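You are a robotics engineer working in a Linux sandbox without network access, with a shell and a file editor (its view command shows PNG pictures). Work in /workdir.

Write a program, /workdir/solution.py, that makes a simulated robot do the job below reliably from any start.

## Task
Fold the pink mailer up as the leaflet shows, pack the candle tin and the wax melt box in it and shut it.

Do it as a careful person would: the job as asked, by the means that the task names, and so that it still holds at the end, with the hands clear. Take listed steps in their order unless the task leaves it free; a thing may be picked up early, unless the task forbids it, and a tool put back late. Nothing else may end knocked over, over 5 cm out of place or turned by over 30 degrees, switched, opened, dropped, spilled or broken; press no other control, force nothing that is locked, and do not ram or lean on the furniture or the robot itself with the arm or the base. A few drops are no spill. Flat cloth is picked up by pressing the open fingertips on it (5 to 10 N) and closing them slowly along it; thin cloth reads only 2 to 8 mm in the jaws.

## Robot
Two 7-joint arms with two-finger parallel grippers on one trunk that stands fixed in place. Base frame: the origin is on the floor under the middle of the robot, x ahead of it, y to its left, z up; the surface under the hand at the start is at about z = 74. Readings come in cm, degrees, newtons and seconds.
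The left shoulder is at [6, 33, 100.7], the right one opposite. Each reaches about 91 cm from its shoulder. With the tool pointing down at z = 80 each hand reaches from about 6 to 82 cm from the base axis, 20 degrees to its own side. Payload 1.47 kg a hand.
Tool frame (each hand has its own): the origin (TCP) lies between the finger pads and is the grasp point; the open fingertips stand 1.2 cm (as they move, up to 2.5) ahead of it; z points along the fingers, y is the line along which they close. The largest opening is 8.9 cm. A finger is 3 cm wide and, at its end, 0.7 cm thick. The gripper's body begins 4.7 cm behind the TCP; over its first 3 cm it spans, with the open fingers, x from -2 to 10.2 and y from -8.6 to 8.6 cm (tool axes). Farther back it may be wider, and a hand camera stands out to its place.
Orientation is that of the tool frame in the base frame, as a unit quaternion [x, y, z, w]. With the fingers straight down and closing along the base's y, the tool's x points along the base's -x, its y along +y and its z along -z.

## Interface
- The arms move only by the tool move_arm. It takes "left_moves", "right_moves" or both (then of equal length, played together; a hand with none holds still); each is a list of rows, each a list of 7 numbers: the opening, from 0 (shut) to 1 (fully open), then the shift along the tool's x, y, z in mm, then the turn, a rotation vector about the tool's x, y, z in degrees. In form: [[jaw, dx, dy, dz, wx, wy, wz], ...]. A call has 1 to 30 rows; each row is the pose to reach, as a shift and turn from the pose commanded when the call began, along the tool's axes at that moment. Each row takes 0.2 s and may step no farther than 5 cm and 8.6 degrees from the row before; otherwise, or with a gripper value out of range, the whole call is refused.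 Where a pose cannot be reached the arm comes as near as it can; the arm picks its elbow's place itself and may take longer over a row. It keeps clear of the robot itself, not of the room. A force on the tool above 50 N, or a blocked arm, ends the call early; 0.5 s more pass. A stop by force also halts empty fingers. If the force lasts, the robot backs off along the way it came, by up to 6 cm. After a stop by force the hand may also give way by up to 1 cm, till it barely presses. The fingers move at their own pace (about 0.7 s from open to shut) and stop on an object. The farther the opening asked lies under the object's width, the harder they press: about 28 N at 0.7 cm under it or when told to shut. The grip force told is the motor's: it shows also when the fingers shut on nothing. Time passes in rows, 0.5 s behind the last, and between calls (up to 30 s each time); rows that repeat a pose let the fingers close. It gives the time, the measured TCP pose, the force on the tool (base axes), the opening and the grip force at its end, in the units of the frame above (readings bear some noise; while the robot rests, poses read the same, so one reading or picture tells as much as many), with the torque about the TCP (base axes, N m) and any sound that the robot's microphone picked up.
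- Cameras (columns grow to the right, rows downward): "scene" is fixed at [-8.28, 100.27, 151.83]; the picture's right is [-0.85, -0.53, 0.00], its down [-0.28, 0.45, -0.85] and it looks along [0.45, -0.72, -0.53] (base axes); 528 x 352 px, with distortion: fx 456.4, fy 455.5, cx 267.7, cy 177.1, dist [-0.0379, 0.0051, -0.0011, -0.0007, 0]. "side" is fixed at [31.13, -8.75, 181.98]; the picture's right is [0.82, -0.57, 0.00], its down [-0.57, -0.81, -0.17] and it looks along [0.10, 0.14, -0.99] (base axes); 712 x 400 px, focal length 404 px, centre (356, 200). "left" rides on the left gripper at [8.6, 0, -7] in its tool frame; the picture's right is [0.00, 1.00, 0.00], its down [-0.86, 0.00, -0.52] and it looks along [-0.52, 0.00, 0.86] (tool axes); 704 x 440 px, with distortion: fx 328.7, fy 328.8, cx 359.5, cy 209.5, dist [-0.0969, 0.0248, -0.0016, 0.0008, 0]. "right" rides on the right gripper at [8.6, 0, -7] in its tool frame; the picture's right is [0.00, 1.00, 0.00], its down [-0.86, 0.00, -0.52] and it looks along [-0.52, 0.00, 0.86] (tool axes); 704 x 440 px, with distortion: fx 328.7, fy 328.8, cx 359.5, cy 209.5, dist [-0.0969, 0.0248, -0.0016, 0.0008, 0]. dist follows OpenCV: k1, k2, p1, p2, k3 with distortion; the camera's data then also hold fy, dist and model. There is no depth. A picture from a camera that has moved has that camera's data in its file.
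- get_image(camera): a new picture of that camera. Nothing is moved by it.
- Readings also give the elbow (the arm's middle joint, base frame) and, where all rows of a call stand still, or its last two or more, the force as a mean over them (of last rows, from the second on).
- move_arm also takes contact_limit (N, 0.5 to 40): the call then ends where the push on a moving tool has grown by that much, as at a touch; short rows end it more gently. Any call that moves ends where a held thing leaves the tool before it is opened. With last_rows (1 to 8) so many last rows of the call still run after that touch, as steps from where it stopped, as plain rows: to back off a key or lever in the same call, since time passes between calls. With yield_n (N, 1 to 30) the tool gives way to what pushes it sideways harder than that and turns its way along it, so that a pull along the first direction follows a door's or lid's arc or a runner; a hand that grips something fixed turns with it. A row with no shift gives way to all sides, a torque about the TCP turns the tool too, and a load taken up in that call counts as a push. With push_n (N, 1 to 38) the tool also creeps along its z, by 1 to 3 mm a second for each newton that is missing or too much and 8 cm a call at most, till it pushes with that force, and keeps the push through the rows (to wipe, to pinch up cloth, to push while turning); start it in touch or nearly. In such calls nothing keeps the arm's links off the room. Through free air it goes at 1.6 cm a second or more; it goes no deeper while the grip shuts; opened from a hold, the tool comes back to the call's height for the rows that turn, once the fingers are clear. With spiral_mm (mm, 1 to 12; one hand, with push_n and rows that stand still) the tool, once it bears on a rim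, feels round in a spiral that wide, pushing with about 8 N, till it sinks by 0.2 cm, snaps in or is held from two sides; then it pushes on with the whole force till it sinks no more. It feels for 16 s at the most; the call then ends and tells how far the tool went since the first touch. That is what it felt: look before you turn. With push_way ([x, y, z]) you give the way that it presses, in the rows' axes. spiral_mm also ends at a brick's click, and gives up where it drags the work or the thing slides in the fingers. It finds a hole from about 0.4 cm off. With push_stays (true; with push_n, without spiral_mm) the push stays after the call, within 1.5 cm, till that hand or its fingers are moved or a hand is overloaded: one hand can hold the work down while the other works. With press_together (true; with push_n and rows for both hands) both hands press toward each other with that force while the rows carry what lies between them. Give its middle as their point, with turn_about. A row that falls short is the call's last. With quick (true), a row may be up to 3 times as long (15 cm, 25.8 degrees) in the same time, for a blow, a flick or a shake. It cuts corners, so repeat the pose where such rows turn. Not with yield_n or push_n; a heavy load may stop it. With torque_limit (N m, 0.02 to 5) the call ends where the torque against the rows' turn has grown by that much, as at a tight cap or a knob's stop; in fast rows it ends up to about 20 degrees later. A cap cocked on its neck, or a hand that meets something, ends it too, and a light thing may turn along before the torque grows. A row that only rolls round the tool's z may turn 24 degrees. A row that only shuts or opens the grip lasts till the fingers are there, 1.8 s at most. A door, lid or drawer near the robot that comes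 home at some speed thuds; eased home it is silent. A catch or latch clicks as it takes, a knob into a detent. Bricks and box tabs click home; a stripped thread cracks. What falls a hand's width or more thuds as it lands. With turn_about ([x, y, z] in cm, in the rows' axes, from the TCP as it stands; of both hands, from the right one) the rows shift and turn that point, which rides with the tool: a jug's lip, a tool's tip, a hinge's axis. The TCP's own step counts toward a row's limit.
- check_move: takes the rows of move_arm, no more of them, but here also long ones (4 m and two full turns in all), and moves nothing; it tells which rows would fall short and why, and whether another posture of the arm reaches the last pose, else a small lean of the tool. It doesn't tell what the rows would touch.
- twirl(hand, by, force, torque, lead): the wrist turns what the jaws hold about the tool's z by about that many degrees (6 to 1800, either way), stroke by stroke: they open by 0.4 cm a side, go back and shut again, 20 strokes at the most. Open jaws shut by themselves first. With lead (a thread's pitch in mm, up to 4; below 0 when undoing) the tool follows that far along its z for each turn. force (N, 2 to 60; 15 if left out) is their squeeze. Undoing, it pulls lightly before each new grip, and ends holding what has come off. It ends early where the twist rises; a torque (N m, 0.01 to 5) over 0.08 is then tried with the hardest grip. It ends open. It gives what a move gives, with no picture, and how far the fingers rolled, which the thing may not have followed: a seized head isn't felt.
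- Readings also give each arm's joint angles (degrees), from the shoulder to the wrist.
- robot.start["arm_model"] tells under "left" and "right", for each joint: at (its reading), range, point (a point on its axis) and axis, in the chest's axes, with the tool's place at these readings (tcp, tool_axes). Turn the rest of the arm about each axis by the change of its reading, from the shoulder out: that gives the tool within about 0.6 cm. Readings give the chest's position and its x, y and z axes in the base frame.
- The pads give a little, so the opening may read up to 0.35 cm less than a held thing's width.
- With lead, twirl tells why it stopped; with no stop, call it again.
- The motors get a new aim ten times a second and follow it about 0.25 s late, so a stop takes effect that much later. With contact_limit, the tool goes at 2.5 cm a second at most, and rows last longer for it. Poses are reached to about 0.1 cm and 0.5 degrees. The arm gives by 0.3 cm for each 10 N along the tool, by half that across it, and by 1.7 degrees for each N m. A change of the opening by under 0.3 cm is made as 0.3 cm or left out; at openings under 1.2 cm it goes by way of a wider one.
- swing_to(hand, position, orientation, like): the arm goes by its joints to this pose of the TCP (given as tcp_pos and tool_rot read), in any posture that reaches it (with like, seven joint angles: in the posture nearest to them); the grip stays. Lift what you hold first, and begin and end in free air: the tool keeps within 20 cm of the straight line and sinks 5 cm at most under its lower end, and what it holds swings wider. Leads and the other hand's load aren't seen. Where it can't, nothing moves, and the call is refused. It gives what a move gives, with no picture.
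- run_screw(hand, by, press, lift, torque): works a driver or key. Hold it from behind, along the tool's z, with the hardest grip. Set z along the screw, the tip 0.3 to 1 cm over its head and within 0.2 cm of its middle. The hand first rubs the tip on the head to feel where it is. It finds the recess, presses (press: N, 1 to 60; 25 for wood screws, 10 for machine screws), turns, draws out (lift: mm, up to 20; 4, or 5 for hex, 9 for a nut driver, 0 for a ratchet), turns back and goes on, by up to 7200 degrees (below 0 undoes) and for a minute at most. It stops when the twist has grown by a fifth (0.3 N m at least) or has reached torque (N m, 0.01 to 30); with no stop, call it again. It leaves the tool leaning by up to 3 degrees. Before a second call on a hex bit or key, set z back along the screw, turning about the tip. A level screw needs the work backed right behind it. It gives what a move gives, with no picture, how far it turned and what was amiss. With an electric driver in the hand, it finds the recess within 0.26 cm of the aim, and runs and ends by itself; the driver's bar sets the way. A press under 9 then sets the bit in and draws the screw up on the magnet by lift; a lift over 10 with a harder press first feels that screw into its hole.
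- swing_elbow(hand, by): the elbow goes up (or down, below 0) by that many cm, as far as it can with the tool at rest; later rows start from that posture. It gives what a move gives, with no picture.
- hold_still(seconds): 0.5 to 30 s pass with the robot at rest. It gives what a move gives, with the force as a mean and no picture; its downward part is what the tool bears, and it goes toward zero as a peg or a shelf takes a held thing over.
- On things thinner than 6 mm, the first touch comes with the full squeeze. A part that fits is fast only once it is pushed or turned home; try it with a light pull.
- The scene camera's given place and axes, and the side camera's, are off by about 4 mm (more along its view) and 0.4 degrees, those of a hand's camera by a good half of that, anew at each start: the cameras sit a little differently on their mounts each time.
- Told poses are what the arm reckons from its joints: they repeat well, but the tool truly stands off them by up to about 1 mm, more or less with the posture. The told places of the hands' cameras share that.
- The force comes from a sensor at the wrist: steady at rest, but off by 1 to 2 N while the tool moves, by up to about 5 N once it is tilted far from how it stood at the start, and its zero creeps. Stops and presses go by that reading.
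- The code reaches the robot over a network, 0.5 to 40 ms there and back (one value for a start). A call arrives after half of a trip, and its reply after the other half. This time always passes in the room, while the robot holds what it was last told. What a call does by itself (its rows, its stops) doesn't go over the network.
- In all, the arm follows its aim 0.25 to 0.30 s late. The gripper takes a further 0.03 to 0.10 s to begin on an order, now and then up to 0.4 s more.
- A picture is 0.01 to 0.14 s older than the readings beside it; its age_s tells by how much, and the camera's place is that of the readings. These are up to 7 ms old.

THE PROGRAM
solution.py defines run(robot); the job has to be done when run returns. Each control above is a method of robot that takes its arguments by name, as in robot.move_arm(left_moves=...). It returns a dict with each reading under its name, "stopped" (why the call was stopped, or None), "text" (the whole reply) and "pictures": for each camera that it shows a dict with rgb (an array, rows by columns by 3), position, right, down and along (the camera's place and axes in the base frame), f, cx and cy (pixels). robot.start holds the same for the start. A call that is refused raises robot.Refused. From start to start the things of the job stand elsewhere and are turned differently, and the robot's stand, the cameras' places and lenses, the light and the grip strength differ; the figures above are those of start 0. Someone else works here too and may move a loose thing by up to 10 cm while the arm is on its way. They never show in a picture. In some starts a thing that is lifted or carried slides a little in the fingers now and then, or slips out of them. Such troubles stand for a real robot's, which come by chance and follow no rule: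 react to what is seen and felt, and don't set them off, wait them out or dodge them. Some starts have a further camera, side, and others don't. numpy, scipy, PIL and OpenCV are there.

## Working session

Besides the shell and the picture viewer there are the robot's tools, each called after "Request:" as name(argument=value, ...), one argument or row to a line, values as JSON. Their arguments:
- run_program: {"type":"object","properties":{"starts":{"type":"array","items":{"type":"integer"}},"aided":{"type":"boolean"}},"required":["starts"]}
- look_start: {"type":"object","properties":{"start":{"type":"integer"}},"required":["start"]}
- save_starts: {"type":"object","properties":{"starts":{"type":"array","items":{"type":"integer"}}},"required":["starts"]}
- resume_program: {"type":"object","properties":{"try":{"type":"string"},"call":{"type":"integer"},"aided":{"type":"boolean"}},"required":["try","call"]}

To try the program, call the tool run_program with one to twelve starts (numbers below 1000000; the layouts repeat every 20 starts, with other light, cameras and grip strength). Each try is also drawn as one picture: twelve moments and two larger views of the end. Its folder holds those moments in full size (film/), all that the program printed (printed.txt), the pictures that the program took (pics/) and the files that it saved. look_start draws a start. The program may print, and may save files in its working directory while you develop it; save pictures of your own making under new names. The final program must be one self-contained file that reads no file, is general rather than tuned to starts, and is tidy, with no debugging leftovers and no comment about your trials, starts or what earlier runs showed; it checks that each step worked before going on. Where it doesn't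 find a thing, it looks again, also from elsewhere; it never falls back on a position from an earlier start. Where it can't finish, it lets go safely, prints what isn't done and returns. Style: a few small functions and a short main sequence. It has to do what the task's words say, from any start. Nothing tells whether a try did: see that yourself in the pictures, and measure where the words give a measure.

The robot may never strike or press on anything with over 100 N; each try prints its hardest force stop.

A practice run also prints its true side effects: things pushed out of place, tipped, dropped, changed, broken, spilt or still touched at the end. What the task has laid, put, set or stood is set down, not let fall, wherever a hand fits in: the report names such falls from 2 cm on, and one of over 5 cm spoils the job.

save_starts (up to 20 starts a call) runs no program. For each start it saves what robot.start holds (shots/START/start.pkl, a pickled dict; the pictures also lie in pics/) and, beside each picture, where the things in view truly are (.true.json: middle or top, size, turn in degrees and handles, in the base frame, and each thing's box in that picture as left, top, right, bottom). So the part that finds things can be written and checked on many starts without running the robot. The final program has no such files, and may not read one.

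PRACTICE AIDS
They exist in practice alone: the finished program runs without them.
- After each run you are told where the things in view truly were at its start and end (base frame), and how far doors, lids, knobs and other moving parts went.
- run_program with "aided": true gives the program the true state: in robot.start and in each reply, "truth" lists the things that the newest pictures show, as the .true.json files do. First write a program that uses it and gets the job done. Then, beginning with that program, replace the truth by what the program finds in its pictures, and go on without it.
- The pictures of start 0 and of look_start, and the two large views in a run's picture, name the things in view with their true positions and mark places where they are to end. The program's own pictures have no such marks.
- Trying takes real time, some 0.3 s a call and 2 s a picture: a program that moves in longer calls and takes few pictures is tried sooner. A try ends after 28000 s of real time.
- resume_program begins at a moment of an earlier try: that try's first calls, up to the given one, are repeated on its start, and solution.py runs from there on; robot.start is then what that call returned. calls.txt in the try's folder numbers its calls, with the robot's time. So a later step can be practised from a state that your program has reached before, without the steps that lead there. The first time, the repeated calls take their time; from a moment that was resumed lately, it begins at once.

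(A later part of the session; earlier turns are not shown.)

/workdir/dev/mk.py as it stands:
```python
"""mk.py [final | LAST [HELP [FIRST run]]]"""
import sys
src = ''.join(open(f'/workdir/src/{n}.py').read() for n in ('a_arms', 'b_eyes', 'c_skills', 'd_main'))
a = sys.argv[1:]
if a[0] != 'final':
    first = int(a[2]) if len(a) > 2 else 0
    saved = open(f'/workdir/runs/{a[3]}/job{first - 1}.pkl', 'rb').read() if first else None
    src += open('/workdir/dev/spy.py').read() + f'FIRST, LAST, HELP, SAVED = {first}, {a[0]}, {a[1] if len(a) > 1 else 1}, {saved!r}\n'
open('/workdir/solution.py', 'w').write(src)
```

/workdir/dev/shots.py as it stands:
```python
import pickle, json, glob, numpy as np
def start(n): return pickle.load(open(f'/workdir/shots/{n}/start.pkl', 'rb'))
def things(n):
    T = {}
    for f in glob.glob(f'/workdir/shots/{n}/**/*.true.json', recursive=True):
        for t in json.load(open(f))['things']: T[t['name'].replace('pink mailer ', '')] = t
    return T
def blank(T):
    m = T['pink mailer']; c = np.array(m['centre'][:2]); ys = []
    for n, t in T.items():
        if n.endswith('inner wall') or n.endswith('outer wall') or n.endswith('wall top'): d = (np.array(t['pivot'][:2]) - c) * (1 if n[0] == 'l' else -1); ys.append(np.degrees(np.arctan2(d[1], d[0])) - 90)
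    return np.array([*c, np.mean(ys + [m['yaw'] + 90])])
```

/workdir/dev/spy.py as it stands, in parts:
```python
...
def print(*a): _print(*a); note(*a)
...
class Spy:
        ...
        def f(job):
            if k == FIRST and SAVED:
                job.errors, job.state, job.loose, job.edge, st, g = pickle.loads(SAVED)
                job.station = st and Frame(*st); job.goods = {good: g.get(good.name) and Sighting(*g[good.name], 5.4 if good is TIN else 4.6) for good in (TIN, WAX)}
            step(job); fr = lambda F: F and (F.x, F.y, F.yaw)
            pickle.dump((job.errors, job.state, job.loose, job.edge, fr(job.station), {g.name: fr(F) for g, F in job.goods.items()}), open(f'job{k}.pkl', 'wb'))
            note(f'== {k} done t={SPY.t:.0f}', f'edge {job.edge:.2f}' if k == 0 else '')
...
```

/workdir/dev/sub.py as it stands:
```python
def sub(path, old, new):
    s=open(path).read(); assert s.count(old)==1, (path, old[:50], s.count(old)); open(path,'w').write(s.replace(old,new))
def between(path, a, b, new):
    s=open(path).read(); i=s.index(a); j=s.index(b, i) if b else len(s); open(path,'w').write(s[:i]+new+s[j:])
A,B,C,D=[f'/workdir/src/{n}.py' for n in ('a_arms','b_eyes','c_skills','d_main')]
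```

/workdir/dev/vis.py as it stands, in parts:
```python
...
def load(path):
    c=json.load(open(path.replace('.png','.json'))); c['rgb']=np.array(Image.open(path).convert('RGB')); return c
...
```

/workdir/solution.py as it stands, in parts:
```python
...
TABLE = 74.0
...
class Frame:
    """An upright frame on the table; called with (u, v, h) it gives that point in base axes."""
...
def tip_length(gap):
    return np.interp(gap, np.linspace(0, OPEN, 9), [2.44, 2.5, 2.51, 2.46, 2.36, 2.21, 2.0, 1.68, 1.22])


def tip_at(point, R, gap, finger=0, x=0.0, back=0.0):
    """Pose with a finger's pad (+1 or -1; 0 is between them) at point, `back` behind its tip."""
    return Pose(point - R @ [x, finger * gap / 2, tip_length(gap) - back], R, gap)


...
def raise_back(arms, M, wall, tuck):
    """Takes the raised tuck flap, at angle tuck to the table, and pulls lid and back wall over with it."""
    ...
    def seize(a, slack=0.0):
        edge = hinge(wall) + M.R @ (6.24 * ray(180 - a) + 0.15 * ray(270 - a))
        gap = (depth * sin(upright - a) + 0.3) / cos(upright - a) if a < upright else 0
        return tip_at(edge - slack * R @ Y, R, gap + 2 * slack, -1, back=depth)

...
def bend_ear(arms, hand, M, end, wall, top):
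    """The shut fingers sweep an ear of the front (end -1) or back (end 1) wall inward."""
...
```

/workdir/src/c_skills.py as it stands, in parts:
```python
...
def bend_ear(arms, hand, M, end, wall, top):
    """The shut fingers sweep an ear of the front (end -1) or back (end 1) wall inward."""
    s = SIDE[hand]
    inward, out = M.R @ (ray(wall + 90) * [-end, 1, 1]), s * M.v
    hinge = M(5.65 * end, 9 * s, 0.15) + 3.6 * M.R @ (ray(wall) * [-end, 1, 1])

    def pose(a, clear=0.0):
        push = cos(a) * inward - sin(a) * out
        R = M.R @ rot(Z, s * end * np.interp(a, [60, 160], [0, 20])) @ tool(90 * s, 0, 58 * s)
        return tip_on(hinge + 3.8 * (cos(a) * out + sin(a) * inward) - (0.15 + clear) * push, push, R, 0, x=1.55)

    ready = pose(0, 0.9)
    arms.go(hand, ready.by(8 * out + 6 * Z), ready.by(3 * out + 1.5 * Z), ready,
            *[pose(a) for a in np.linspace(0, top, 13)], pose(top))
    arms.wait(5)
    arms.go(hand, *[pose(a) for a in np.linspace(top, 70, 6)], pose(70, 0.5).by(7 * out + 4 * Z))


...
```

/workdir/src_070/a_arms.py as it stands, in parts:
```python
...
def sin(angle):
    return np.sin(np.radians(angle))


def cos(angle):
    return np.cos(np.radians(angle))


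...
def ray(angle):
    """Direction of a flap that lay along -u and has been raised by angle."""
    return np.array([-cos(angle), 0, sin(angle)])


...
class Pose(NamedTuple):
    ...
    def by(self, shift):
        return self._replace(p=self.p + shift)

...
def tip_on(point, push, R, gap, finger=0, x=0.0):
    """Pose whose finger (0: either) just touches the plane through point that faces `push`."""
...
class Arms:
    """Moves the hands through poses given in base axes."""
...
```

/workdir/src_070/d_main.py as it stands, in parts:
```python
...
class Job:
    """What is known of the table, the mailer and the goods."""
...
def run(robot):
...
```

```bash
cd /workdir && python3 - <<'E'
import pickle, glob, numpy as np
for r in ['runs/074_start101'] :
    for L in pickle.load(open(r + '/looks.pkl', 'rb'))[-9:]:
        print(L['pics'][0][0], {k: (round(L['got'][k]), round(L['truth'].get(k, np.nan), 0)) for k in ('back wall', 'front wall', 'lid', 'tuck flap')}, list(L['expected']))
print()
for r in sorted(glob.glob('runs/07[024]_start*')) + sorted(glob.glob('runs/066_start*')):
    Ls = pickle.load(open(r + '/looks.pkl', 'rb'))
    out = []
    for L in Ls:
        if {'left back ear', 'back wall', 'right back ear'} & set(L['expected']):
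            out.append(' '.join(f"{L['got'][k]:.0f}/{L['truth'].get(k, np.nan):.0f}" for k in ('back wall', 'front wall')))
    print(r[5:], ' | '.join(out))
E
```

```text
129 {'back wall': (0, nan), 'front wall': (79, 80.0), 'lid': (0, nan), 'tuck flap': (25, nan)} ['tuck flap']
141 {'back wall': (0, nan), 'front wall': (79, 80.0), 'lid': (0, nan), 'tuck flap': (33, nan)} ['tuck flap']
157 {'back wall': (76, nan), 'front wall': (79, nan), 'lid': (3, 1.0), 'tuck flap': (0, 3.0)} ['back wall', 'lid', 'tuck flap']
165 {'back wall': (74, nan), 'front wall': (79, nan), 'lid': (3, nan), 'tuck flap': (2, 3.0)} ['x', 'y', 'yaw']
181 {'back wall': (64, nan), 'front wall': (69, nan), 'lid': (2, nan), 'tuck flap': (3, 3.0)} ['left front ear', 'left back ear']
192 {'back wall': (64, nan), 'front wall': (69, nan), 'lid': (2, nan), 'tuck flap': (2, 3.0)} ['right front ear', 'right back ear']
207 {'back wall': (64, nan), 'front wall': (72, nan), 'lid': (2, nan), 'tuck flap': (3, 3.0)} ['right front ear', 'right back ear']
242 {'back wall': (88, nan), 'front wall': (90, nan), 'lid': (0, -1.0), 'tuck flap': (3, 2.0)} ['right outer wall']
265 {'back wall': (90, nan), 'front wall': (90, nan), 'lid': (0, -0.0), 'tuck flap': (1, 2.0)} ['left outer wall']

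070_start41 76/nan 78/nan | 66/nan 68/nan | 66/nan 70/nan
070_start43 76/nan 78/nan | 63/nan 69/nan | 65/nan 69/nan
070_start47 76/nan 79/nan | 65/nan 71/nan | 64/nan 72/nan
070_start51 76/nan 78/nan | 64/nan 69/nan | 64/nan 70/nan
070_start52 75/nan 78/nan | 63/nan 71/nan | 64/nan 71/nan
070_start53 77/nan 78/nan | 65/nan 68/nan | 64/nan 70/nan
070_start54 76/nan 79/nan | 64/nan 70/nan | 64/nan 71/nan
070_start58 76/nan 78/nan | 65/nan 68/nan | 65/nan 70/nan
070_start60 76/nan 77/nan | 66/nan 67/nan | 66/nan 69/nan
070_start69 75/nan 78/nan | 64/nan 69/nan | 65/nan 69/nan
070_start75 76/nan 78/nan | 64/nan 69/nan | 65/nan 68/nan
070_start77 76/nan 79/nan | 62/nan 71/nan | 63/nan 72/nan
072_start100 76/nan 79/nan | 64/nan 69/nan | 66/nan 70/nan
072_start101 76/nan 79/nan | 65/nan 71/nan | 66/nan 71/nan
074_start100 76/nan 78/nan | 65/nan 68/nan | 67/nan 70/nan
074_start101 76/nan 79/nan | 64/nan 69/nan | 64/nan 69/nan | 64/nan 72/nan
074_start103 76/nan 77/nan | 62/nan 68/nan | 63/nan 69/nan
074_start75 76/nan 78/nan | 63/nan 69/nan | 65/nan 69/nan
066_start20 76/nan 78/nan | 64/nan 68/nan | 66/nan 69/nan
066_start22 76/nan 78/nan | 64/nan 69/nan | 64/nan 72/nan
066_start24 77/nan 77/nan | 64/nan 69/nan | 65/nan 70/nan
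066_start25 76/nan 78/nan | 65/nan 68/nan | 67/nan 69/nan
066_start26 76/nan 79/nan | 66/nan 68/nan | 65/nan 70/nan
066_start28 76/nan 78/nan | 63/nan 71/nan | 65/nan 71/nan
066_start29 76/nan 79/nan | 64/nan 71/nan | 64/nan 71/nan
066_start30 77/nan 78/nan | 64/nan 68/nan | 65/nan 70/nan
066_start35 77/nan 79/nan | 64/nan 70/nan | 64/nan 71/nan
066_start36 -1/nan 82/79 | 76/nan 78/nan | 65/nan 69/nan | 65/nan 71/nan
066_start37 76/nan 78/nan | 65/nan 69/nan | 65/nan 69/nan
066_start39 76/nan 79/nan | 64/nan 71/nan | 65/nan 71/nan
```

```bash
cd /workdir && python3 dev/mk.py final && python3 - <<'E'
import numpy as np
np.set_printoptions(precision=2, suppress=True)
exec(open('solution.py').read())
class A:
    def go(s, hand, *poses, **k): s.all += poses
    def wait(s, t): pass
M = Frame(41.3, 12.1, 0)
for end in (1, -1):
  for wall in (60, 62, 64, 68, 72, 76, 80):
    a = A(); a.all = []
    bend_ear(a, 'right', M, end, wall, 140)
    low = [min((q.p + q.R @ [x, y, tip_length(0)])[2] for x in (-1.55, 1.55) for y in (-0.7, 0.7)) - TABLE for q in a.all]
    print(end, wall, a.all[2].p, np.array(low[:17]))
E
```

```text
1 60 [50.82 -3.59 76.05] [ 5.44  0.94 -0.56 -0.11  0.38  0.88  1.38  1.82  2.13  2.36  2.5   2.54
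  2.5   2.4   2.25  2.04  2.04]
1 62 [50.76 -3.59 76.18] [ 5.57  1.07 -0.43 -0.    0.45  0.92  1.39  1.81  2.1   2.31  2.44  2.49
  2.45  2.36  2.21  2.02  2.02]
1 64 [50.69 -3.59 76.31] [ 5.7   1.2  -0.3   0.1   0.52  0.96  1.4   1.79  2.06  2.26  2.39  2.42
  2.39  2.31  2.17  1.99  1.99]
1 68 [50.54 -3.59 76.56] [ 5.95  1.45 -0.05  0.29  0.65  1.03  1.41  1.74  1.97  2.15  2.25  2.28
  2.25  2.18  2.07  1.92  1.92]
1 72 [50.36 -3.59 76.81] [6.2  1.7  0.2  0.48 0.77 1.09 1.4  1.67 1.86 2.01 2.09 2.12 2.1  2.04
 1.95 1.82 1.82]
1 76 [50.16 -3.59 77.04] [6.43 1.93 0.43 0.65 0.88 1.13 1.37 1.58 1.73 1.84 1.91 1.93 1.92 1.87
 1.8  1.7  1.7 ]
1 80 [49.94 -3.59 77.26] [6.65 2.15 0.65 0.81 0.97 1.15 1.32 1.47 1.58 1.66 1.71 1.73 1.71 1.68
 1.63 1.56 1.56]
-1 60 [31.78 -3.59 76.05] [ 5.44  0.94 -0.56 -0.11  0.38  0.88  1.38  1.82  2.13  2.36  2.5   2.54
  2.5   2.4   2.25  2.04  2.04]
-1 62 [31.84 -3.59 76.18] [ 5.57  1.07 -0.43 -0.    0.45  0.92  1.39  1.81  2.1   2.31  2.44  2.49
  2.45  2.36  2.21  2.02  2.02]
-1 64 [31.91 -3.59 76.31] [ 5.7   1.2  -0.3   0.1   0.52  0.96  1.4   1.79  2.06  2.26  2.39  2.42
  2.39  2.31  2.17  1.99  1.99]
-1 68 [32.06 -3.59 76.56] [ 5.95  1.45 -0.05  0.29  0.65  1.03  1.41  1.74  1.97  2.15  2.25  2.28
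  2.25  2.18  2.07  1.92  1.92]
-1 72 [32.24 -3.59 76.81] [6.2  1.7  0.2  0.48 0.77 1.09 1.4  1.67 1.86 2.01 2.09 2.12 2.1  2.04
 1.95 1.82 1.82]
-1 76 [32.44 -3.59 77.04] [6.43 1.93 0.43 0.65 0.88 1.13 1.37 1.58 1.73 1.84 1.91 1.93 1.92 1.87
 1.8  1.7  1.7 ]
-1 80 [32.66 -3.59 77.26] [6.65 2.15 0.65 0.81 0.97 1.15 1.32 1.47 1.58 1.66 1.71 1.73 1.71 1.68
 1.63 1.56 1.56]
```

```bash
cd /workdir && python3 - <<'E'
exec(open('dev/sub.py').read())
sub(C, '''    inward, out = M.R @ (ray(wall + 90) * [-end, 1, 1]), s * M.v
    hinge = M(5.65 * end, 9 * s, 0.15) + 3.6 * M.R @ (ray(wall) * [-end, 1, 1])
''', '''    up, inward = (M.R @ (ray(a) * [-end, 1, 1]) for a in (wall, wall + 90))
    hinge, out = M(5.65 * end, 9 * s, 0.15) + 3.6 * up, s * M.v
''')
sub(C, '''        return tip_on(hinge + 3.8 * (cos(a) * out + sin(a) * inward) - (0.15 + clear) * push, push, R, 0, x=1.55)
''', '''        at = tip_on(hinge + 3.8 * (cos(a) * out + sin(a) * inward) - (0.15 + clear) * push, push, R, 0, x=1.55)
        return at.by(max(0, TABLE + 3.3 - at.p[2]) / up[2] * up)        # the fingertips stay off the table
''')
E
grep -rh "hardest press" runs/0[0-3]*/*.txt 2>/dev/null | sort | uniq -c | sort -rn | head -5; cat dev/dry3.py | head -60
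```

```text
      1 53 move_arm t=97.7 ['hardest press of base, trunk or arm so far: 52 N', 'stops so far: 3, the hardest at 50 N']
      1 51 move_arm t=95.7 ['hardest press of base, trunk or arm so far: 52 N', 'stops so far: 3, the hardest at 50 N']
      1 49 hold_still t=92.3 ['hardest press of base, trunk or arm so far: 52 N', 'stops so far: 3, the hardest at 50 N']
      1 48 move_arm t=84.8 ['hardest press of base, trunk or arm so far: 52 N', 'stops so far: 3, the hardest at 50 N']
      1 46 move_arm t=83.6 ['hardest press of base, trunk or arm so far: 52 N', 'stops so far: 3, the hardest at 50 N']
"""Offline reach check of the final program with perfect perception."""
import sys; sys.path.insert(0, '/workdir/dev')
from fake import Fake
import shots
exec(''.join(open(f'/workdir/src/{n}.py').read() for n in ('a_arms', 'b_eyes', 'c_skills', 'd_main')))
n = int(sys.argv[1]); F = Fake(n); TT = shots.things(n); import traceback
_mv = F.move_arm
def mv(**kw):
    F.tag = '/'.join(f.name for f in traceback.extract_stack()[2:-1] if f.name not in ('run', '<lambda>', 'go', 'move', 'send', 'until', 'step', 'at_station', 'bend'))
    if 'take' in F.tag: kw.pop('contact_limit', None)
    r = _mv(**kw)
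    if r['stopped']: r['stopped'] = 'as was asked'
    if 'lock' in F.tag: r['text'] = 'click, click'
    if 'roll' in F.tag: r['left_opening'] = r['right_opening'] = 0.95
    if 'take' in F.tag or 'carry' in F.tag: r['right_opening'] += 0.8
    return r
F.move_arm = mv
_drag = drag
def drag(arms, M, goal): _drag(arms, M, goal); J.state.update(x=goal.x, y=goal.y, yaw=goal.yaw)
def look(job, expected=None):
    job.withdraw(); job.face(left=270, right=270); t = job.state['tuck flap']; job.state.update(expected or {})
    if (expected or {}).get('tuck flap') == 20: job.state['tuck flap'] = t + 15
Job.look = look; Job.view = lambda s, h: None
AT = {k: Sighting(*TT[k]['centre'][:2], TT[k]['yaw'], w) for k, w in (('candle tin', 5.4), ('wax melt box', 4.6))}
clutter = lambda v: np.array([(x, -30, 74) for x in range(40, 70)] + [a(0, 0) for a in AT.values()])
TIN, WAX = [g._replace(find=lambda v, f, g=g: AT[g.name]) for g in (TIN, WAX)]
_carry, _shove = carry, shove
def carry(arms, good, F, frames, height): _carry(arms, good, F, frames, height); G = frames[-1]; AT[good.name] = Sighting(G.x, G.y, G.yaw, F.width); print('  carried', good.name, round(F.yaw), round(G.x, 1), round(G.y, 1))
def shove(arms, M, u, v, s): _shove(arms, M, u, v, s); AT['candle tin'] = Sighting(*M(u, 5.4 * s)[:2], 0, 5.4)
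def survey(job):
    global J; J = job
    for yaw in (30, 150, 270): job.face(left=yaw, right=yaw)
    job.edge = round(table_edge([View(p) for p in F.start['pictures'].values()]) / 5) * 5; job.goods = {g: AT[g.name] for g in (TIN, WAX)}
STEPS['finding the things'] = survey
run(F); print(n, 't', F.t, 'calls', F.n)
```

```bash
cd /workdir && python3 - <<'E' 2>&1 | tail -30
import sys
s = open('dev/dry3.py').read()
s = s.replace("run(F);", '''
LOW = {}
_send = Arms.send
def send(self, rows, options):
    tag = [f.name for f in traceback.extract_stack()[:-1] if f.name not in ('run', '<lambda>', 'go', 'move', 'send', 'until', 'step', 'at_station', 'bend')][-1]
    for h, poses in rows.items():
        for q in poses:
            low = min((q.p + q.R @ [x, y * (q.gap / 2 + o), tip_length(q.gap) - b])[2] for x in (-1.55, 1.55) for y in (-1, 1) for o, b in ((0, 0), (0.7, 0), (1.3, 0.8))) - TABLE
            body = min((q.p + q.R @ [x, y, z])[2] for x in (-2, 10.2) for y in (-8.6, 8.6) for z in (-4.7, -7.7)) - TABLE
            LOW[tag, h] = np.minimum(LOW.get((tag, h), (99, 99)), (low, body))
    return _send(self, rows, options)
Arms.send = send
_l = Job.look
def look2(job, expected=None):
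    _l(job, expected)
    if 'left back ear' in (expected or {}): job.state.update({'back wall': 62, 'front wall': 67})
Job.look = look2
run(F)
for k, v in LOW.items():
    if min(v) < 1.5: print(k, v.round(2))
''').replace(" print(n, 't'", "print(n, 't'")
sys.argv = ['x', '1']
exec(s)
E
```

```text
   !139 pack/stow_tin/shove/shove/call t=510 hands 2.9 back
  carried wax melt box -20 39.0 11.4
   !170 fold_lid_flaps/wing/bend_wing/call t=623 hands 3.5 link-1
   !172 fold_lid_flaps/wing/bend_wing/call t=633 hands 3.6 link-1
   !182 shut/shut_lid/call t=663 hands 3.2 back
   !183 shut/shut_lid/call t=672 hands 3.2 back
   !184 shut/look2/look/withdraw/call t=675 hands 3.2 back
The mailer is folded, packed and shut.
('take', 'right') [0.35 4.37]
('carry', 'right') [1.03 4.87]
('feel', 'right') [-1.    1.23]
('drag', 'left') [0.7  7.84]
('drag', 'right') [0.7  7.84]
('hold', 'left') [1.   3.23]
('feel', 'left') [-1.    1.23]
('bear', 'left') [-0.6   1.63]
('press', 'left') [-2.4  -0.17]
('raise_front', 'right') [-1.6   2.82]
('prise', 'left') [-2.21 -0.84]
('hold', 'right') [1.   3.23]
('bear', 'right') [-0.6   1.63]
('press', 'right') [-2.1   0.13]
('raise_back', 'left') [-0.55  4.74]
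('bend_ear', 'left') [0.69 4.09]
('bend_ear', 'right') [0.69 4.09]
('lift', 'right') [0.34 3.47]
('pull_upright', 'left') [0.65 5.84]
('lift', 'left') [0.34 3.47]
('shove', 'right') [0.75 2.69]
1 t 675.3999999999996 calls 184
```

```bash
cd /workdir && python3 dev/mk.py final && python3 - <<'E'
import numpy as np
np.set_printoptions(precision=2, suppress=True, linewidth=200)
exec(open('solution.py').read())
class A:
    def go(s, hand, *poses, **k): s.all += poses
    def wait(s, t): pass
    def opening(s, h): return 0.3
M = Frame(41.3, 12.1, 0)
for tuck in (25, 28, 31, 35, 40, 50):
    a = A(); a.all = []
    raise_back(a, M, 0, tuck)
    for f in (-1, 1):
        pts = [min(((q.p + q.R @ [0, f * (q.gap / 2 + o), tip_length(q.gap) - b]) for o, b in ((0, 0), (0.7, 0), (1.3, 0.8))), key=lambda p: p[2]) for q in a.all[1:11]]
        print(tuck, f, 'h', np.array([p[2] - TABLE for p in pts]), 'u', np.array([p[0] - 41.3 for p in pts]).round(1)[[0, 1, 2, -1]])
E
for r in runs/07[04]_start*; do python3 - $r <<'E'
import pickle, sys
print([round(L['got']['tuck flap']) for L in pickle.load(open(sys.argv[1] + '/looks.pkl', 'rb')) if list(L['expected']) == ['tuck flap']][:-1 if '070' in sys.argv[1] else None], end=' ')
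E
done
```

```text
25 -1 h [-0.56 -0.28 -0.12  0.68  1.41  2.06  2.61  3.05  3.37  3.31] u [30.7 29.6 29.  25.3]
25 1 h [1.36 1.08 0.92 1.49 2.05 2.55 2.98 3.31 3.44 3.49] u [23.5 24.6 25.2 24.6]
28 -1 h [-0.55 -0.26 -0.11  0.63  1.29  1.88  2.39  2.79  3.08  3.03] u [30.5 29.4 28.8 25.2]
28 1 h [1.36 1.08 0.92 1.44 1.94 2.39 2.76 3.05 3.16 3.21] u [23.3 24.4 25.  24.5]
31 -1 h [-0.43 -0.14  0.01  0.68  1.29  1.82  2.28  2.64  2.92  2.87] u [30.3 29.2 28.6 25.2]
31 1 h [1.44 1.16 1.   1.47 1.92 2.32 2.65 2.91 3.   3.05] u [23.3 24.4 25.  24.5]
35 -1 h [-0.05  0.23  0.39  0.97  1.49  1.96  2.35  2.67  2.92  2.87] u [30.  29.  28.4 25.2]
35 1 h [1.7  1.42 1.26 1.68 2.07 2.42 2.7  2.93 3.   3.05] u [23.5 24.6 25.1 24.5]
40 -1 h [0.39 0.67 0.83 1.3  1.73 2.11 2.44 2.71 2.92 2.87] u [29.7 28.7 28.1 25.2]
40 1 h [2.02 1.73 1.58 1.93 2.25 2.53 2.77 2.95 3.   3.05] u [23.6 24.7 25.3 24.5]
50 -1 h [1.17 1.46 1.61 1.9  2.16 2.4  2.6  2.77 2.92 2.87] u [29.  27.9 27.3 25.2]
50 1 h [2.6  2.32 2.16 2.38 2.57 2.74 2.88 2.99 3.   3.05] u [23.6 24.7 25.3 24.5]
[10, 23, 32] [7, 21, 30] [12, 24, 30] [11, 23, 33] [0, 11, 22, 32] [10, 22, 32] [11, 27, 39] [11, 23, 32] [10, 22, 29] [11, 23, 33] [12, 24, 33] [12, 25, 33] [11, 20, 30] [11, 25, 33] [11, 22, 32] [0, 4, 21, 30] 
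```

```bash
cd /workdir && python3 - <<'E'
exec(open('dev/sub.py').read())
sub(C, "return tip_at(edge - slack * R @ Y, R, gap + 2 * slack, -1, back=depth)", "return tip_at(edge + slack * M.u, R, gap + 2 * slack, -1, back=depth)")
E
python3 dev/mk.py final && python3 - <<'E'
import numpy as np
np.set_printoptions(precision=2, suppress=True, linewidth=200)
exec(open('/workdir/solution.py').read())
class A:
    def go(s, hand, *poses, **k): s.all += poses
    def wait(s, t): pass
    def opening(s, h): return 0.3
M = Frame(41.3, 12.1, 0)
for wall, tuck in ((0, 25), (0, 30), (40, 70), (55, 100)):
    a = A(); a.all = []
    raise_back(a, M, wall, tuck)
    for f in (-1, 1):
        pts = [min(((q.p + q.R @ [0, f * (q.gap / 2 + o), tip_length(q.gap) - b]) for o, b in ((0, 0), (0.7, 0), (1.3, 0.8))), key=lambda p: p[2]) for q in a.all[1:11]]
        print(tuck, f, 'h', np.array([p[2] - TABLE for p in pts]), 'u', np.array([p[0] - 41.3 for p in pts]).round(1)[[0, 1, 2, -1]])
E
awk 'length>120' solution.py | wc -l
```

```text
25 -1 h [-0.17 -0.17 -0.17  0.63  1.36  2.01  2.56  3.    3.31  3.31] u [30.7 29.6 29.  25.3]
25 1 h [1.75 1.18 0.87 1.44 2.   2.5  2.93 3.26 3.39 3.49] u [23.6 24.6 25.1 24.6]
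30 -1 h [-0.13 -0.13 -0.13  0.56  1.18  1.74  2.21  2.59  2.87  2.87] u [30.4 29.3 28.7 25.2]
30 1 h [1.76 1.19 0.88 1.37 1.83 2.24 2.59 2.85 2.94 3.05] u [23.3 24.3 24.9 24.5]
70 -1 h [14.2  14.2  14.2  14.23 14.26 14.29 14.32 14.35 14.37 14.37] u [23.  21.9 21.3 21. ]
70 1 h [15.3  14.73 14.42 14.44 14.46 14.48 14.5  14.51 14.45 14.55] u [18.9 19.9 20.4 20.3]
100 -1 h [17.83 17.83 17.83 17.83 17.83 17.83 17.83 17.83 17.83 17.83] u [17.  15.9 15.3 15.5]
100 1 h [17.19 17.57 17.78 17.78 17.78 17.78 17.78 17.78 17.78 17.71] u [13.4 14.5 15.  14.8]
0
```

Request:
run_program(
  starts=[106,107,108,109,110,111,112,113,114,115],
)

```text
start 106: the program ran to its end; ended at 860 s after 353 calls; force stops 0; side effects: none; picture: runs/075_start106/film.png
truly, at the start (base frame, cm): pink mailer middle [38.9, 25.4, 74.1], turned -128.0 degrees; candle tin middle [39.2, -11.4, 75.3], turned 171.0 degrees; pink mailer inside top [39.2, 25.1, 74.3], turned -128.0 degrees; wax melt box middle [50.3, -7.8, 75.0], turned -5.0 degrees; pink mailer right lid wing middle [46.3, 5.7, 74.1], turned to 0.0 degrees (shut 90.0, open 0.0); pink mailer left outer wall middle [46.8, 35.4, 74.1], turned to -0.0 degrees (shut 90.0, open 0.0); pink mailer left wall top middle [49.2, 38.4, 74.1], turned to 0.0 degrees (shut 90.0, open 0.0); pink mailer left inner wall middle [51.5, 41.3, 74.1], turned to 0.0 degrees (shut 90.0, open 0.0); pink mailer left front ear middle [39.0, 40.0, 74.1], turned to -0.0 degrees (shut 90.0, open 0.0); pink mailer tuck flap middle [59.7, 8.8, 74.1], turned to -0.0 degrees (shut 90.0, open 0.0); pink mailer left back ear middle [53.0, 28.8, 74.1], turned to 0.0 degrees (shut 90.0, open 0.0); pink mailer right back ear middle [38.7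, 10.8, 74.1], turned to 0.0 degrees (shut 90.0, open 0.0); pink mailer front wall middle [31.8, 31.0, 74.1], turned to 0.0 degrees (shut 90.0, open 0.0); pink mailer lid middle [53.0, 14.2, 74.1], turned to -0.0 degrees (shut 90.0, open 0.0); pink mailer back wall middle [46.0, 19.7, 74.1], turned to -0.0 degrees (shut 90.0, open 0.0); red pillar candle middle [35.9, -34.0, 77.5], turned 90.0 degrees
truly, at the end (base frame, cm): pink mailer middle [41.6, 11.6, 74.1], turned -91.0 degrees; candle tin middle [44.2, 16.8, 75.6], turned -88.0 degrees; pink mailer inside top [42.0, 11.6, 74.3], turned -91.0 degrees; wax melt box middle [41.0, 11.0, 75.3], turned -2.0 degrees; pink mailer left wall top middle [41.7, 20.6, 81.1], turned to 82.8 degrees (shut 90.0, open 0.0); pink mailer right wall top middle [41.4, 2.6, 81.1], turned to 86.3 degrees (shut 90.0, open 0.0); pink mailer left lid wing middle [41.8, 19.7, 78.4], turned to 91.4 degrees (shut 90.0, open 0.0); pink mailer right lid wing middle [41.6, 3.5, 78.4], turned to 92.6 degrees (shut 90.0, open 0.0); pink mailer left outer wall middle [41.7, 21.0, 77.6], turned to 89.6 degrees (shut 90.0, open 0.0); pink mailer right outer wall middle [41.4, 2.3, 77.6], turned to 89.6 degrees (shut 90.0, open 0.0); pink mailer left inner wall middle [41.7, 20.3, 77.7], turned to 96.6 degrees (shut 90.0, open 0.0); pink mailer left front ear middle [38.6, 20.7, 77.5], turned to 89.5 degrees (shut 90.0, open 0.0); pink mailer right front ear middle [38.3, 2.7, 77.5], turned to 89.5 degrees (shut 90.0, open 0.0); pink mailer right inner wall middle [41.4, 3.0, 77.7], turned to 93.1 degrees (shut 90.0, open 0.0); pink mailer left back ear middle [44.8, 20.6, 77.4], turned to 89.5 degrees (shut 90.0, open 0.0); pink mailer right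 back ear middle [44.5, 2.6, 77.4], turned to 89.5 degrees (shut 90.0, open 0.0)
truly, parts that move: pink mailer right lid wing turns from 90 (shut) to 0 (open) degrees: 0 at the start, 0 to 158.1 on the way, 92.6 at the end; pink mailer left outer wall turns from 90 (shut) to 0 (open) degrees: -0 at the start, -0.1 to 90.4 on the way, 89.6 at the end; pink mailer left wall top turns from 90 (shut) to 0 (open) degrees: 0 at the start, -0.8 to 84.5 on the way, 82.8 at the end; pink mailer left inner wall turns from 90 (shut) to 0 (open) degrees: 0 at the start, 0 to 137.1 on the way, 96.6 at the end; pink mailer left front ear turns from 90 (shut) to 0 (open) degrees: -0 at the start, -4.5 to 150.7 on the way, 89.5 at the end; pink mailer tuck flap turns from 90 (shut) to 0 (open) degrees: -0 at the start, -35.2 to 111.8 on the way, 89.6 at the end; pink mailer left back ear turns from 90 (shut) to 0 (open) degrees: 0 at the start, -1.4 to 148.9 on the way, 89.5 at the end; pink mailer right back ear turns from 90 (shut) to 0 (open) degrees: 0 at the start, -1.5 to 139.2 on the way, 89.5 at the end
The mailer is folded, packed and shut.

start 107: the program ran to its end; ended at 825 s after 331 calls; force stops 0; side effects: none; picture: runs/075_start107/film.png
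truly, at the start (base frame, cm): pink mailer middle [34.7, 5.0, 74.1], turned -85.0 degrees; candle tin middle [47.1, -19.6, 75.3], turned -72.0 degrees; pink mailer inside top [35.1, 5.1, 74.3], turned -85.0 degrees; wax melt box middle [33.5, -30.1, 75.0], turned 132.0 degrees; pink mailer back wall middle [43.8, 5.9, 74.1], turned to -0.0 degrees (shut 90.0, open 0.0); pink mailer lid middle [52.7, 6.7, 74.1], turned to -0.0 degrees (shut 90.0, open 0.0); pink mailer left back ear middle [42.5, 17.3, 74.1], turned to 0.0 degrees (shut 90.0, open 0.0); pink mailer left lid wing middle [51.6, 17.4, 74.1], turned to 0.0 degrees (shut 90.0, open 0.0); pink mailer right back ear middle [44.7, -5.6, 74.1], turned to 0.0 degrees (shut 90.0, open 0.0); pink mailer right lid wing middle [53.7, -4.0, 74.1], turned to 0.0 degrees (shut 90.0, open 0.0); pink mailer left outer wall middle [33.5, 17.8, 74.1], turned to -0.0 degrees (shut 90.0, open 0.0); pink mailer tuck flap middle [61.2, 7.5, 74.1], turned to -0.0 degrees (shut 90.0, open 0.0); pink mailer right inner wall middle [36.6, -15.2, 74.1], turned to 0.0 degrees (shut 90.0, open 0.0); pink mailer left wall top middle [33.1, 21.5, 74.1], turned to 0.0 degrees (shut 90.0, open 0.0); pink mailer right outer wall middle [35.9, -7.7, 74.1], turned to -0.0 degrees (shut 90.0, open 0.0); pink mailer right wall top middle [36.3, -11.5, 74.1], turned to 0.0 degrees (shut 90.0, open 0.0)
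truly, at the end (base frame, cm): pink mailer middle [41.3, 11.9, 74.1], turned -91.0 degrees; candle tin middle [44.2, 17.2, 75.6], turned 38.0 degrees; pink mailer inside top [41.7, 11.9, 74.3], turned -91.0 degrees; wax melt box middle [40.9, 11.3, 75.3], turned 179.0 degrees; pink mailer right wall top middle [41.2, 2.9, 81.1], turned to 85.1 degrees (shut 90.0, open 0.0); pink mailer left wall top middle [41.5, 20.9, 81.1], turned to 86.0 degrees (shut 90.0, open 0.0); pink mailer left lid wing middle [41.5, 20.1, 78.4], turned to 89.3 degrees (shut 90.0, open 0.0); pink mailer right lid wing middle [41.3, 3.9, 78.4], turned to 94.3 degrees (shut 90.0, open 0.0); pink mailer right outer wall middle [41.2, 2.5, 77.6], turned to 89.6 degrees (shut 90.0, open 0.0); pink mailer left outer wall middle [41.5, 21.2, 77.6], turned to 89.6 degrees (shut 90.0, open 0.0); pink mailer right front ear middle [38.0, 2.9, 77.5], turned to 89.5 degrees (shut 90.0, open 0.0); pink mailer right inner wall middle [41.2, 3.2, 77.7], turned to 94.3 degrees (shut 90.0, open 0.0); pink mailer left front ear middle [38.3, 20.9, 77.5], turned to 89.5 degrees (shut 90.0, open 0.0); pink mailer left inner wall middle [41.5, 20.5, 77.7], turned to 93.4 degrees (shut 90.0, open 0.0); pink mailer right back ear middle [44.3, 2.8, 77.4], turned to 89.5 degrees (shut 90.0, open 0.0); pink mailer left back ear middle [44.5, 20.9, 77.4], turned to 89.5 degrees (shut 90.0, open 0.0)
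truly, parts that move: pink mailer back wall turns from 90 (shut) to 0 (open) degrees: -0 at the start, -0 to 136.1 on the way, 91.1 at the end; pink mailer lid turns from 90 (shut) to 0 (open) degrees: -0 at the start, -2.5 to 89.6 on the way, 89.6 at the end; pink mailer left back ear turns from 90 (shut) to 0 (open) degrees: 0 at the start, -1.3 to 147.8 on the way, 89.5 at the end; pink mailer left lid wing turns from 90 (shut) to 0 (open) degrees: 0 at the start, -2.2 to 158.4 on the way, 89.3 at the end; pink mailer right back ear turns from 90 (shut) to 0 (open) degrees: 0 at the start, -2.1 to 138.7 on the way, 89.5 at the end; pink mailer right lid wing turns from 90 (shut) to 0 (open) degrees: 0 at the start, 0 to 159.8 on the way, 94.3 at the end; pink mailer left outer wall turns from 90 (shut) to 0 (open) degrees: -0 at the start, -0.1 to 90.4 on the way, 89.6 at the end; pink mailer tuck flap turns from 90 (shut) to 0 (open) degrees: -0 at the start, -37.5 to 113.6 on the way, 90.1 at the end
The mailer is folded, packed and shut.

start 108: the program ran to its end; ended at 854 s after 358 calls; force stops 0; side effects: none; picture: runs/075_start108/film.png
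truly, at the start (base frame, cm): pink mailer middle [32.7, 17.1, 74.1], turned -84.0 degrees; candle tin middle [36.3, -13.2, 75.3], turned -56.0 degrees; pink mailer inside top [33.1, 17.1, 74.3], turned -84.0 degrees; wax melt box middle [52.3, -5.0, 75.0], turned -87.0 degrees; pink mailer right inner wall middle [34.7, -3.1, 74.1], turned to 0.0 degrees (shut 90.0, open 0.0); pink mailer right lid wing middle [51.7, 8.2, 74.1], turned to 0.0 degrees (shut 90.0, open 0.0); pink mailer right back ear middle [42.7, 6.6, 74.1], turned to 0.0 degrees (shut 90.0, open 0.0); pink mailer left back ear middle [40.4, 29.5, 74.1], turned to 0.0 degrees (shut 90.0, open 0.0); pink mailer right wall top middle [34.3, 0.6, 74.1], turned to 0.0 degrees (shut 90.0, open 0.0); pink mailer left outer wall middle [31.4, 29.8, 74.1], turned to -0.0 degrees (shut 90.0, open 0.0); pink mailer left wall top middle [31.0, 33.6, 74.1], turned to 0.0 degrees (shut 90.0, open 0.0); pink mailer back wall middle [41.7, 18.0, 74.1], turned to -0.0 degrees (shut 90.0, open 0.0); pink mailer right outer wall middle [34.0, 4.4, 74.1], turned to -0.0 degrees (shut 90.0, open 0.0); pink mailer left inner wall middle [30.6, 37.3, 74.1], turned to 0.0 degrees (shut 90.0, open 0.0); pink mailer left lid wing middle [49.5, 29.6, 74.1], turned to 0.0 degrees (shut 90.0, open 0.0); pink mailer left front ear middle [22.6, 27.6, 74.1], turned to -0.0 degrees (shut 90.0, open 0.0)
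truly, at the end (base frame, cm): pink mailer middle [41.3, 11.8, 74.1], turned -90.0 degrees; candle tin middle [44.1, 17.2, 75.6], turned 3.0 degrees; pink mailer inside top [41.7, 11.8, 74.3], turned -90.0 degrees; wax melt box middle [40.9, 11.3, 75.3], turned 0.0 degrees; pink mailer right wall top middle [41.4, 2.8, 81.1], turned to 83.2 degrees (shut 90.0, open 0.0); pink mailer left wall top middle [41.3, 20.8, 81.1], turned to 83.7 degrees (shut 90.0, open 0.0); pink mailer left lid wing middle [41.4, 20.0, 78.5], turned to 89.7 degrees (shut 90.0, open 0.0); pink mailer right lid wing middle [41.4, 3.8, 78.5], turned to 94.4 degrees (shut 90.0, open 0.0); pink mailer right outer wall middle [41.4, 2.4, 77.6], turned to 89.6 degrees (shut 90.0, open 0.0); pink mailer left outer wall middle [41.3, 21.1, 77.6], turned to 89.6 degrees (shut 90.0, open 0.0); pink mailer right front ear middle [38.2, 2.7, 77.5], turned to 89.5 degrees (shut 90.0, open 0.0); pink mailer right inner wall middle [41.4, 3.1, 77.7], turned to 96.2 degrees (shut 90.0, open 0.0); pink mailer left front ear middle [38.1, 20.8, 77.5], turned to 89.5 degrees (shut 90.0, open 0.0); pink mailer left inner wall middle [41.3, 20.4, 77.7], turned to 95.6 degrees (shut 90.0, open 0.0); pink mailer right back ear middle [44.4, 2.8, 77.4], turned to 89.5 degrees (shut 90.0, open 0.0); pink mailer left back ear middle [44.4, 20.8, 77.4], turned to 89.5 degrees (shut 90.0, open 0.0)
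truly, parts that move: pink mailer right inner wall turns from 90 (shut) to 0 (open) degrees: 0 at the start, 0 to 124.3 on the way, 96.2 at the end; pink mailer right lid wing turns from 90 (shut) to 0 (open) degrees: 0 at the start, 0 to 160.1 on the way, 94.4 at the end; pink mailer right back ear turns from 90 (shut) to 0 (open) degrees: 0 at the start, -1.2 to 139.8 on the way, 89.5 at the end; pink mailer left back ear turns from 90 (shut) to 0 (open) degrees: 0 at the start, -1.4 to 147.6 on the way, 89.5 at the end; pink mailer right wall top turns from 90 (shut) to 0 (open) degrees: 0 at the start, -1.2 to 86 on the way, 83.2 at the end; pink mailer left outer wall turns from 90 (shut) to 0 (open) degrees: -0 at the start, -0.1 to 90.4 on the way, 89.6 at the end; pink mailer left wall top turns from 90 (shut) to 0 (open) degrees: 0 at the start, -0.7 to 85.8 on the way, 83.7 at the end; pink mailer back wall turns from 90 (shut) to 0 (open) degrees: -0 at the start, -0.1 to 135.4 on the way, 89.8 at the end
The mailer is folded, packed and shut.

start 109: the program ran to its end; ended at 852 s after 353 calls; force stops 0; side effects: none; picture: runs/075_start109/film.png
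truly, at the start (base frame, cm): pink mailer middle [39.6, 17.5, 74.1], turned -87.0 degrees; candle tin middle [43.9, -16.3, 75.3], turned 21.0 degrees; pink mailer inside top [40.0, 17.5, 74.3], turned -87.0 degrees; wax melt box middle [65.0, -4.6, 75.0], turned -135.0 degrees; lantern roof middle [59.9, -38.0, 76.7], turned -90.0 degrees; grooved post middle [48.7, -44.0, 80.8], turned -90.0 degrees; pink mailer left outer wall middle [38.9, 30.2, 74.1], turned to -0.0 degrees (shut 90.0, open 0.0); pink mailer left wall top middle [38.7, 34.0, 74.1], turned to 0.0 degrees (shut 90.0, open 0.0); pink mailer left back ear middle [47.9, 29.5, 74.1], turned to 0.0 degrees (shut 90.0, open 0.0); pink mailer left front ear middle [30.0, 28.5, 74.1], turned to -0.0 degrees (shut 90.0, open 0.0); pink mailer back wall middle [48.7, 18.0, 74.1], turned to -0.0 degrees (shut 90.0, open 0.0); grooved post middle [44.2, -44.0, 80.8], turned -90.0 degrees; pink mailer front wall middle [30.5, 17.0, 74.1], turned to 0.0 degrees (shut 90.0, open 0.0); pink mailer left inner wall middle [38.5, 37.7, 74.1], turned to 0.0 degrees (shut 90.0, open 0.0); pink mailer right inner wall middle [40.7, -2.8, 74.1], turned to 0.0 degrees (shut 90.0, open 0.0); pink mailer right lid wing middle [58.2, 7.7, 74.1], turned to 0.0 degrees (shut 90.0, open 0.0)
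truly, at the end (base frame, cm): pink mailer middle [41.1, 11.9, 74.1], turned -90.0 degrees; candle tin middle [43.8, 17.3, 75.6], turned 96.0 degrees; pink mailer inside top [41.5, 11.9, 74.3], turned -90.0 degrees; wax melt box middle [40.4, 11.3, 75.3], turned 0.0 degrees; pink mailer right wall top middle [41.1, 2.9, 81.1], turned to 85.0 degrees (shut 90.0, open 0.0); pink mailer left wall top middle [41.1, 20.9, 81.1], turned to 84.0 degrees (shut 90.0, open 0.0); pink mailer left lid wing middle [41.2, 20.1, 78.4], turned to 89.1 degrees (shut 90.0, open 0.0); pink mailer right lid wing middle [41.2, 3.8, 78.4], turned to 92.6 degrees (shut 90.0, open 0.0); pink mailer right outer wall middle [41.1, 2.5, 77.6], turned to 89.6 degrees (shut 90.0, open 0.0); pink mailer left outer wall middle [41.1, 21.3, 77.6], turned to 89.6 degrees (shut 90.0, open 0.0); pink mailer right front ear middle [37.9, 2.9, 77.5], turned to 89.5 degrees (shut 90.0, open 0.0); pink mailer right inner wall middle [41.1, 3.3, 77.7], turned to 94.4 degrees (shut 90.0, open 0.0); pink mailer left front ear middle [37.9, 20.9, 77.5], turned to 89.5 degrees (shut 90.0, open 0.0); pink mailer left inner wall middle [41.1, 20.5, 77.7], turned to 95.4 degrees (shut 90.0, open 0.0); pink mailer right back ear middle [44.2, 2.9, 77.4], turned to 89.5 degrees (shut 90.0, open 0.0); pink mailer left back ear middle [44.1, 20.9, 77.4], turned to 89.5 degrees (shut 90.0, open 0.0)
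truly, parts that move: pink mailer left outer wall turns from 90 (shut) to 0 (open) degrees: -0 at the start, -0.1 to 90.4 on the way, 89.6 at the end; pink mailer left wall top turns from 90 (shut) to 0 (open) degrees: 0 at the start, -0.6 to 86.1 on the way, 84 at the end; pink mailer left back ear turns from 90 (shut) to 0 (open) degrees: 0 at the start, -1.4 to 148.3 on the way, 89.5 at the end; pink mailer left front ear turns from 90 (shut) to 0 (open) degrees: -0 at the start, -3.2 to 150.9 on the way, 89.5 at the end; pink mailer back wall turns from 90 (shut) to 0 (open) degrees: -0 at the start, -0 to 135.9 on the way, 90 at the end; pink mailer front wall turns from 90 (shut) to 0 (open) degrees: 0 at the start, 0 to 136.2 on the way, 89.3 at the end; pink mailer left inner wall turns from 90 (shut) to 0 (open) degrees: 0 at the start, 0 to 120.5 on the way, 95.4 at the end; pink mailer right inner wall turns from 90 (shut) to 0 (open) degrees: 0 at the start, 0 to 125.6 on the way, 94.4 at the end
The mailer is folded, packed and shut.

start 110: the program ran to its end; ended at 736 s after 292 calls; force stops 1, the hardest at 94 N; side effects: none; picture: runs/075_start110/film.png
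truly, at the start (base frame, cm): pink mailer middle [44.6, 2.2, 74.1], turned -94.0 degrees; candle tin middle [60.6, -27.4, 75.3], turned 86.0 degrees; pink mailer inside top [45.0, 2.1, 74.3], turned -94.0 degrees; wax melt box middle [62.7, -16.9, 75.0], turned -20.0 degrees; pink mailer left outer wall middle [45.5, 14.9, 74.1], turned to -0.0 degrees (shut 90.0, open 0.0); pink mailer left wall top middle [45.8, 18.7, 74.1], turned to 0.0 degrees (shut 90.0, open 0.0); pink mailer left back ear middle [54.3, 13.0, 74.1], turned to 0.0 degrees (shut 90.0, open 0.0); pink mailer left front ear middle [36.5, 14.3, 74.1], turned to -0.0 degrees (shut 90.0, open 0.0); pink mailer back wall middle [53.7, 1.5, 74.1], turned to -0.0 degrees (shut 90.0, open 0.0); pink mailer front wall middle [35.5, 2.8, 74.1], turned to 0.0 degrees (shut 90.0, open 0.0); pink mailer left inner wall middle [46.0, 22.4, 74.1], turned to 0.0 degrees (shut 90.0, open 0.0); pink mailer left lid wing middle [63.3, 11.6, 74.1], turned to 0.0 degrees (shut 90.0, open 0.0); pink mailer lid middle [62.6, 0.9, 74.1], turned to -0.0 degrees (shut 90.0, open 0.0); pink mailer right outer wall middle [43.7, -10.6, 74.1], turned to -0.0 degrees (shut 90.0, open 0.0); pink mailer right back ear middle [52.7, -10.0, 74.1], turned to 0.0 degrees (shut 90.0, open 0.0); pink mailer right front ear middle [34.8, -8.7, 74.1], turned to -0.0 degrees (shut 90.0, open 0.0)
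truly, at the end (base frame, cm): pink mailer middle [40.0, 12.8, 74.1], turned -89.0 degrees; candle tin middle [42.7, 18.3, 75.6], turned 166.0 degrees; pink mailer inside top [40.4, 12.8, 74.3], turned -89.0 degrees; wax melt box middle [39.5, 12.4, 75.3], turned 0.0 degrees; pink mailer right wall top middle [40.1, 3.8, 81.1], turned to 84.5 degrees (shut 90.0, open 0.0); pink mailer left wall top middle [39.9, 21.8, 81.0], turned to 92.7 degrees (shut 90.0, open 0.0); pink mailer left lid wing middle [40.0, 21.1, 78.4], turned to 89.1 degrees (shut 90.0, open 0.0); pink mailer right lid wing middle [40.1, 4.8, 78.4], turned to 92.9 degrees (shut 90.0, open 0.0); pink mailer right outer wall middle [40.1, 3.5, 77.6], turned to 89.6 degrees (shut 90.0, open 0.0); pink mailer left outer wall middle [39.9, 22.2, 77.6], turned to 89.6 degrees (shut 90.0, open 0.0); pink mailer right front ear middle [36.9, 3.8, 77.5], turned to 89.5 degrees (shut 90.0, open 0.0); pink mailer right inner wall middle [40.1, 4.2, 77.7], turned to 94.9 degrees (shut 90.0, open 0.0); pink mailer left front ear middle [36.7, 21.8, 77.5], turned to 89.5 degrees (shut 90.0, open 0.0); pink mailer left inner wall middle [39.9, 21.5, 77.6], turned to 86.7 degrees (shut 90.0, open 0.0); pink mailer right back ear middle [43.1, 3.8, 77.4], turned to 89.5 degrees (shut 90.0, open 0.0); pink mailer left back ear middle [42.9, 21.9, 77.4], turned to 89.5 degrees (shut 90.0, open 0.0)
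truly, parts that move: pink mailer left outer wall turns from 90 (shut) to 0 (open) degrees: -0 at the start, -0.1 to 90.4 on the way, 89.6 at the end; pink mailer left wall top turns from 90 (shut) to 0 (open) degrees: 0 at the start, -0.5 to 93.8 on the way, 92.7 at the end; pink mailer left back ear turns from 90 (shut) to 0 (open) degrees: 0 at the start, -1.3 to 146.3 on the way, 89.5 at the end; pink mailer left front ear turns from 90 (shut) to 0 (open) degrees: -0 at the start, -7.1 to 147.4 on the way, 89.5 at the end; pink mailer back wall turns from 90 (shut) to 0 (open) degrees: -0 at the start, -0 to 136.3 on the way, 89.8 at the end; pink mailer front wall turns from 90 (shut) to 0 (open) degrees: 0 at the start, 0 to 138.5 on the way, 89.3 at the end; pink mailer left inner wall turns from 90 (shut) to 0 (open) degrees: 0 at the start, 0 to 120.4 on the way, 86.7 at the end; pink mailer left lid wing turns from 90 (shut) to 0 (open) degrees: 0 at the start, -2.4 to 157.6 on the way, 89.1 at the end
Setback: stopped in row 3 (left hand): the force on the tool passed its limit at 94 N (the readings are from after the stop); the commanded pose is now the measured one
The mailer is folded, packed and shut.

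start 111: the program ran to its end; ended at 928 s after 387 calls; force stops 0; side effects: none; picture: runs/075_start111/film.png
truly, at the start (base frame, cm): pink mailer middle [36.4, 23.0, 74.1], turned -70.0 degrees; candle tin middle [57.9, 8.4, 75.3], turned 80.0 degrees; pink mailer inside top [36.7, 23.1, 74.3], turned -70.0 degrees; wax melt box middle [51.4, -16.0, 75.0], turned 52.0 degrees; pink mailer left back ear middle [40.9, 36.8, 74.1], turned to 0.0 degrees (shut 90.0, open 0.0); pink mailer back wall middle [44.9, 26.1, 74.1], turned to -0.0 degrees (shut 90.0, open 0.0); pink mailer left outer wall middle [32.1, 35.0, 74.1], turned to -0.0 degrees (shut 90.0, open 0.0); pink mailer left lid wing middle [49.7, 39.2, 74.1], turned to 0.0 degrees (shut 90.0, open 0.0); pink mailer left wall top middle [30.8, 38.6, 74.1], turned to 0.0 degrees (shut 90.0, open 0.0); pink mailer right inner wall middle [43.2, 3.9, 74.1], turned to 0.0 degrees (shut 90.0, open 0.0); pink mailer lid middle [53.4, 29.1, 74.1], turned to -0.0 degrees (shut 90.0, open 0.0); pink mailer left inner wall middle [29.5, 42.1, 74.1], turned to 0.0 degrees (shut 90.0, open 0.0); pink mailer right wall top middle [41.9, 7.4, 74.1], turned to 0.0 degrees (shut 90.0, open 0.0); pink mailer left front ear middle [24.0, 30.8, 74.1], turned to -0.0 degrees (shut 90.0, open 0.0); pink mailer right outer wall middle [40.7, 10.9, 74.1], turned to -0.0 degrees (shut 90.0, open 0.0); pink mailer right back ear middle [48.7, 15.2, 74.1], turned to 0.0 degrees (shut 90.0, open 0.0)
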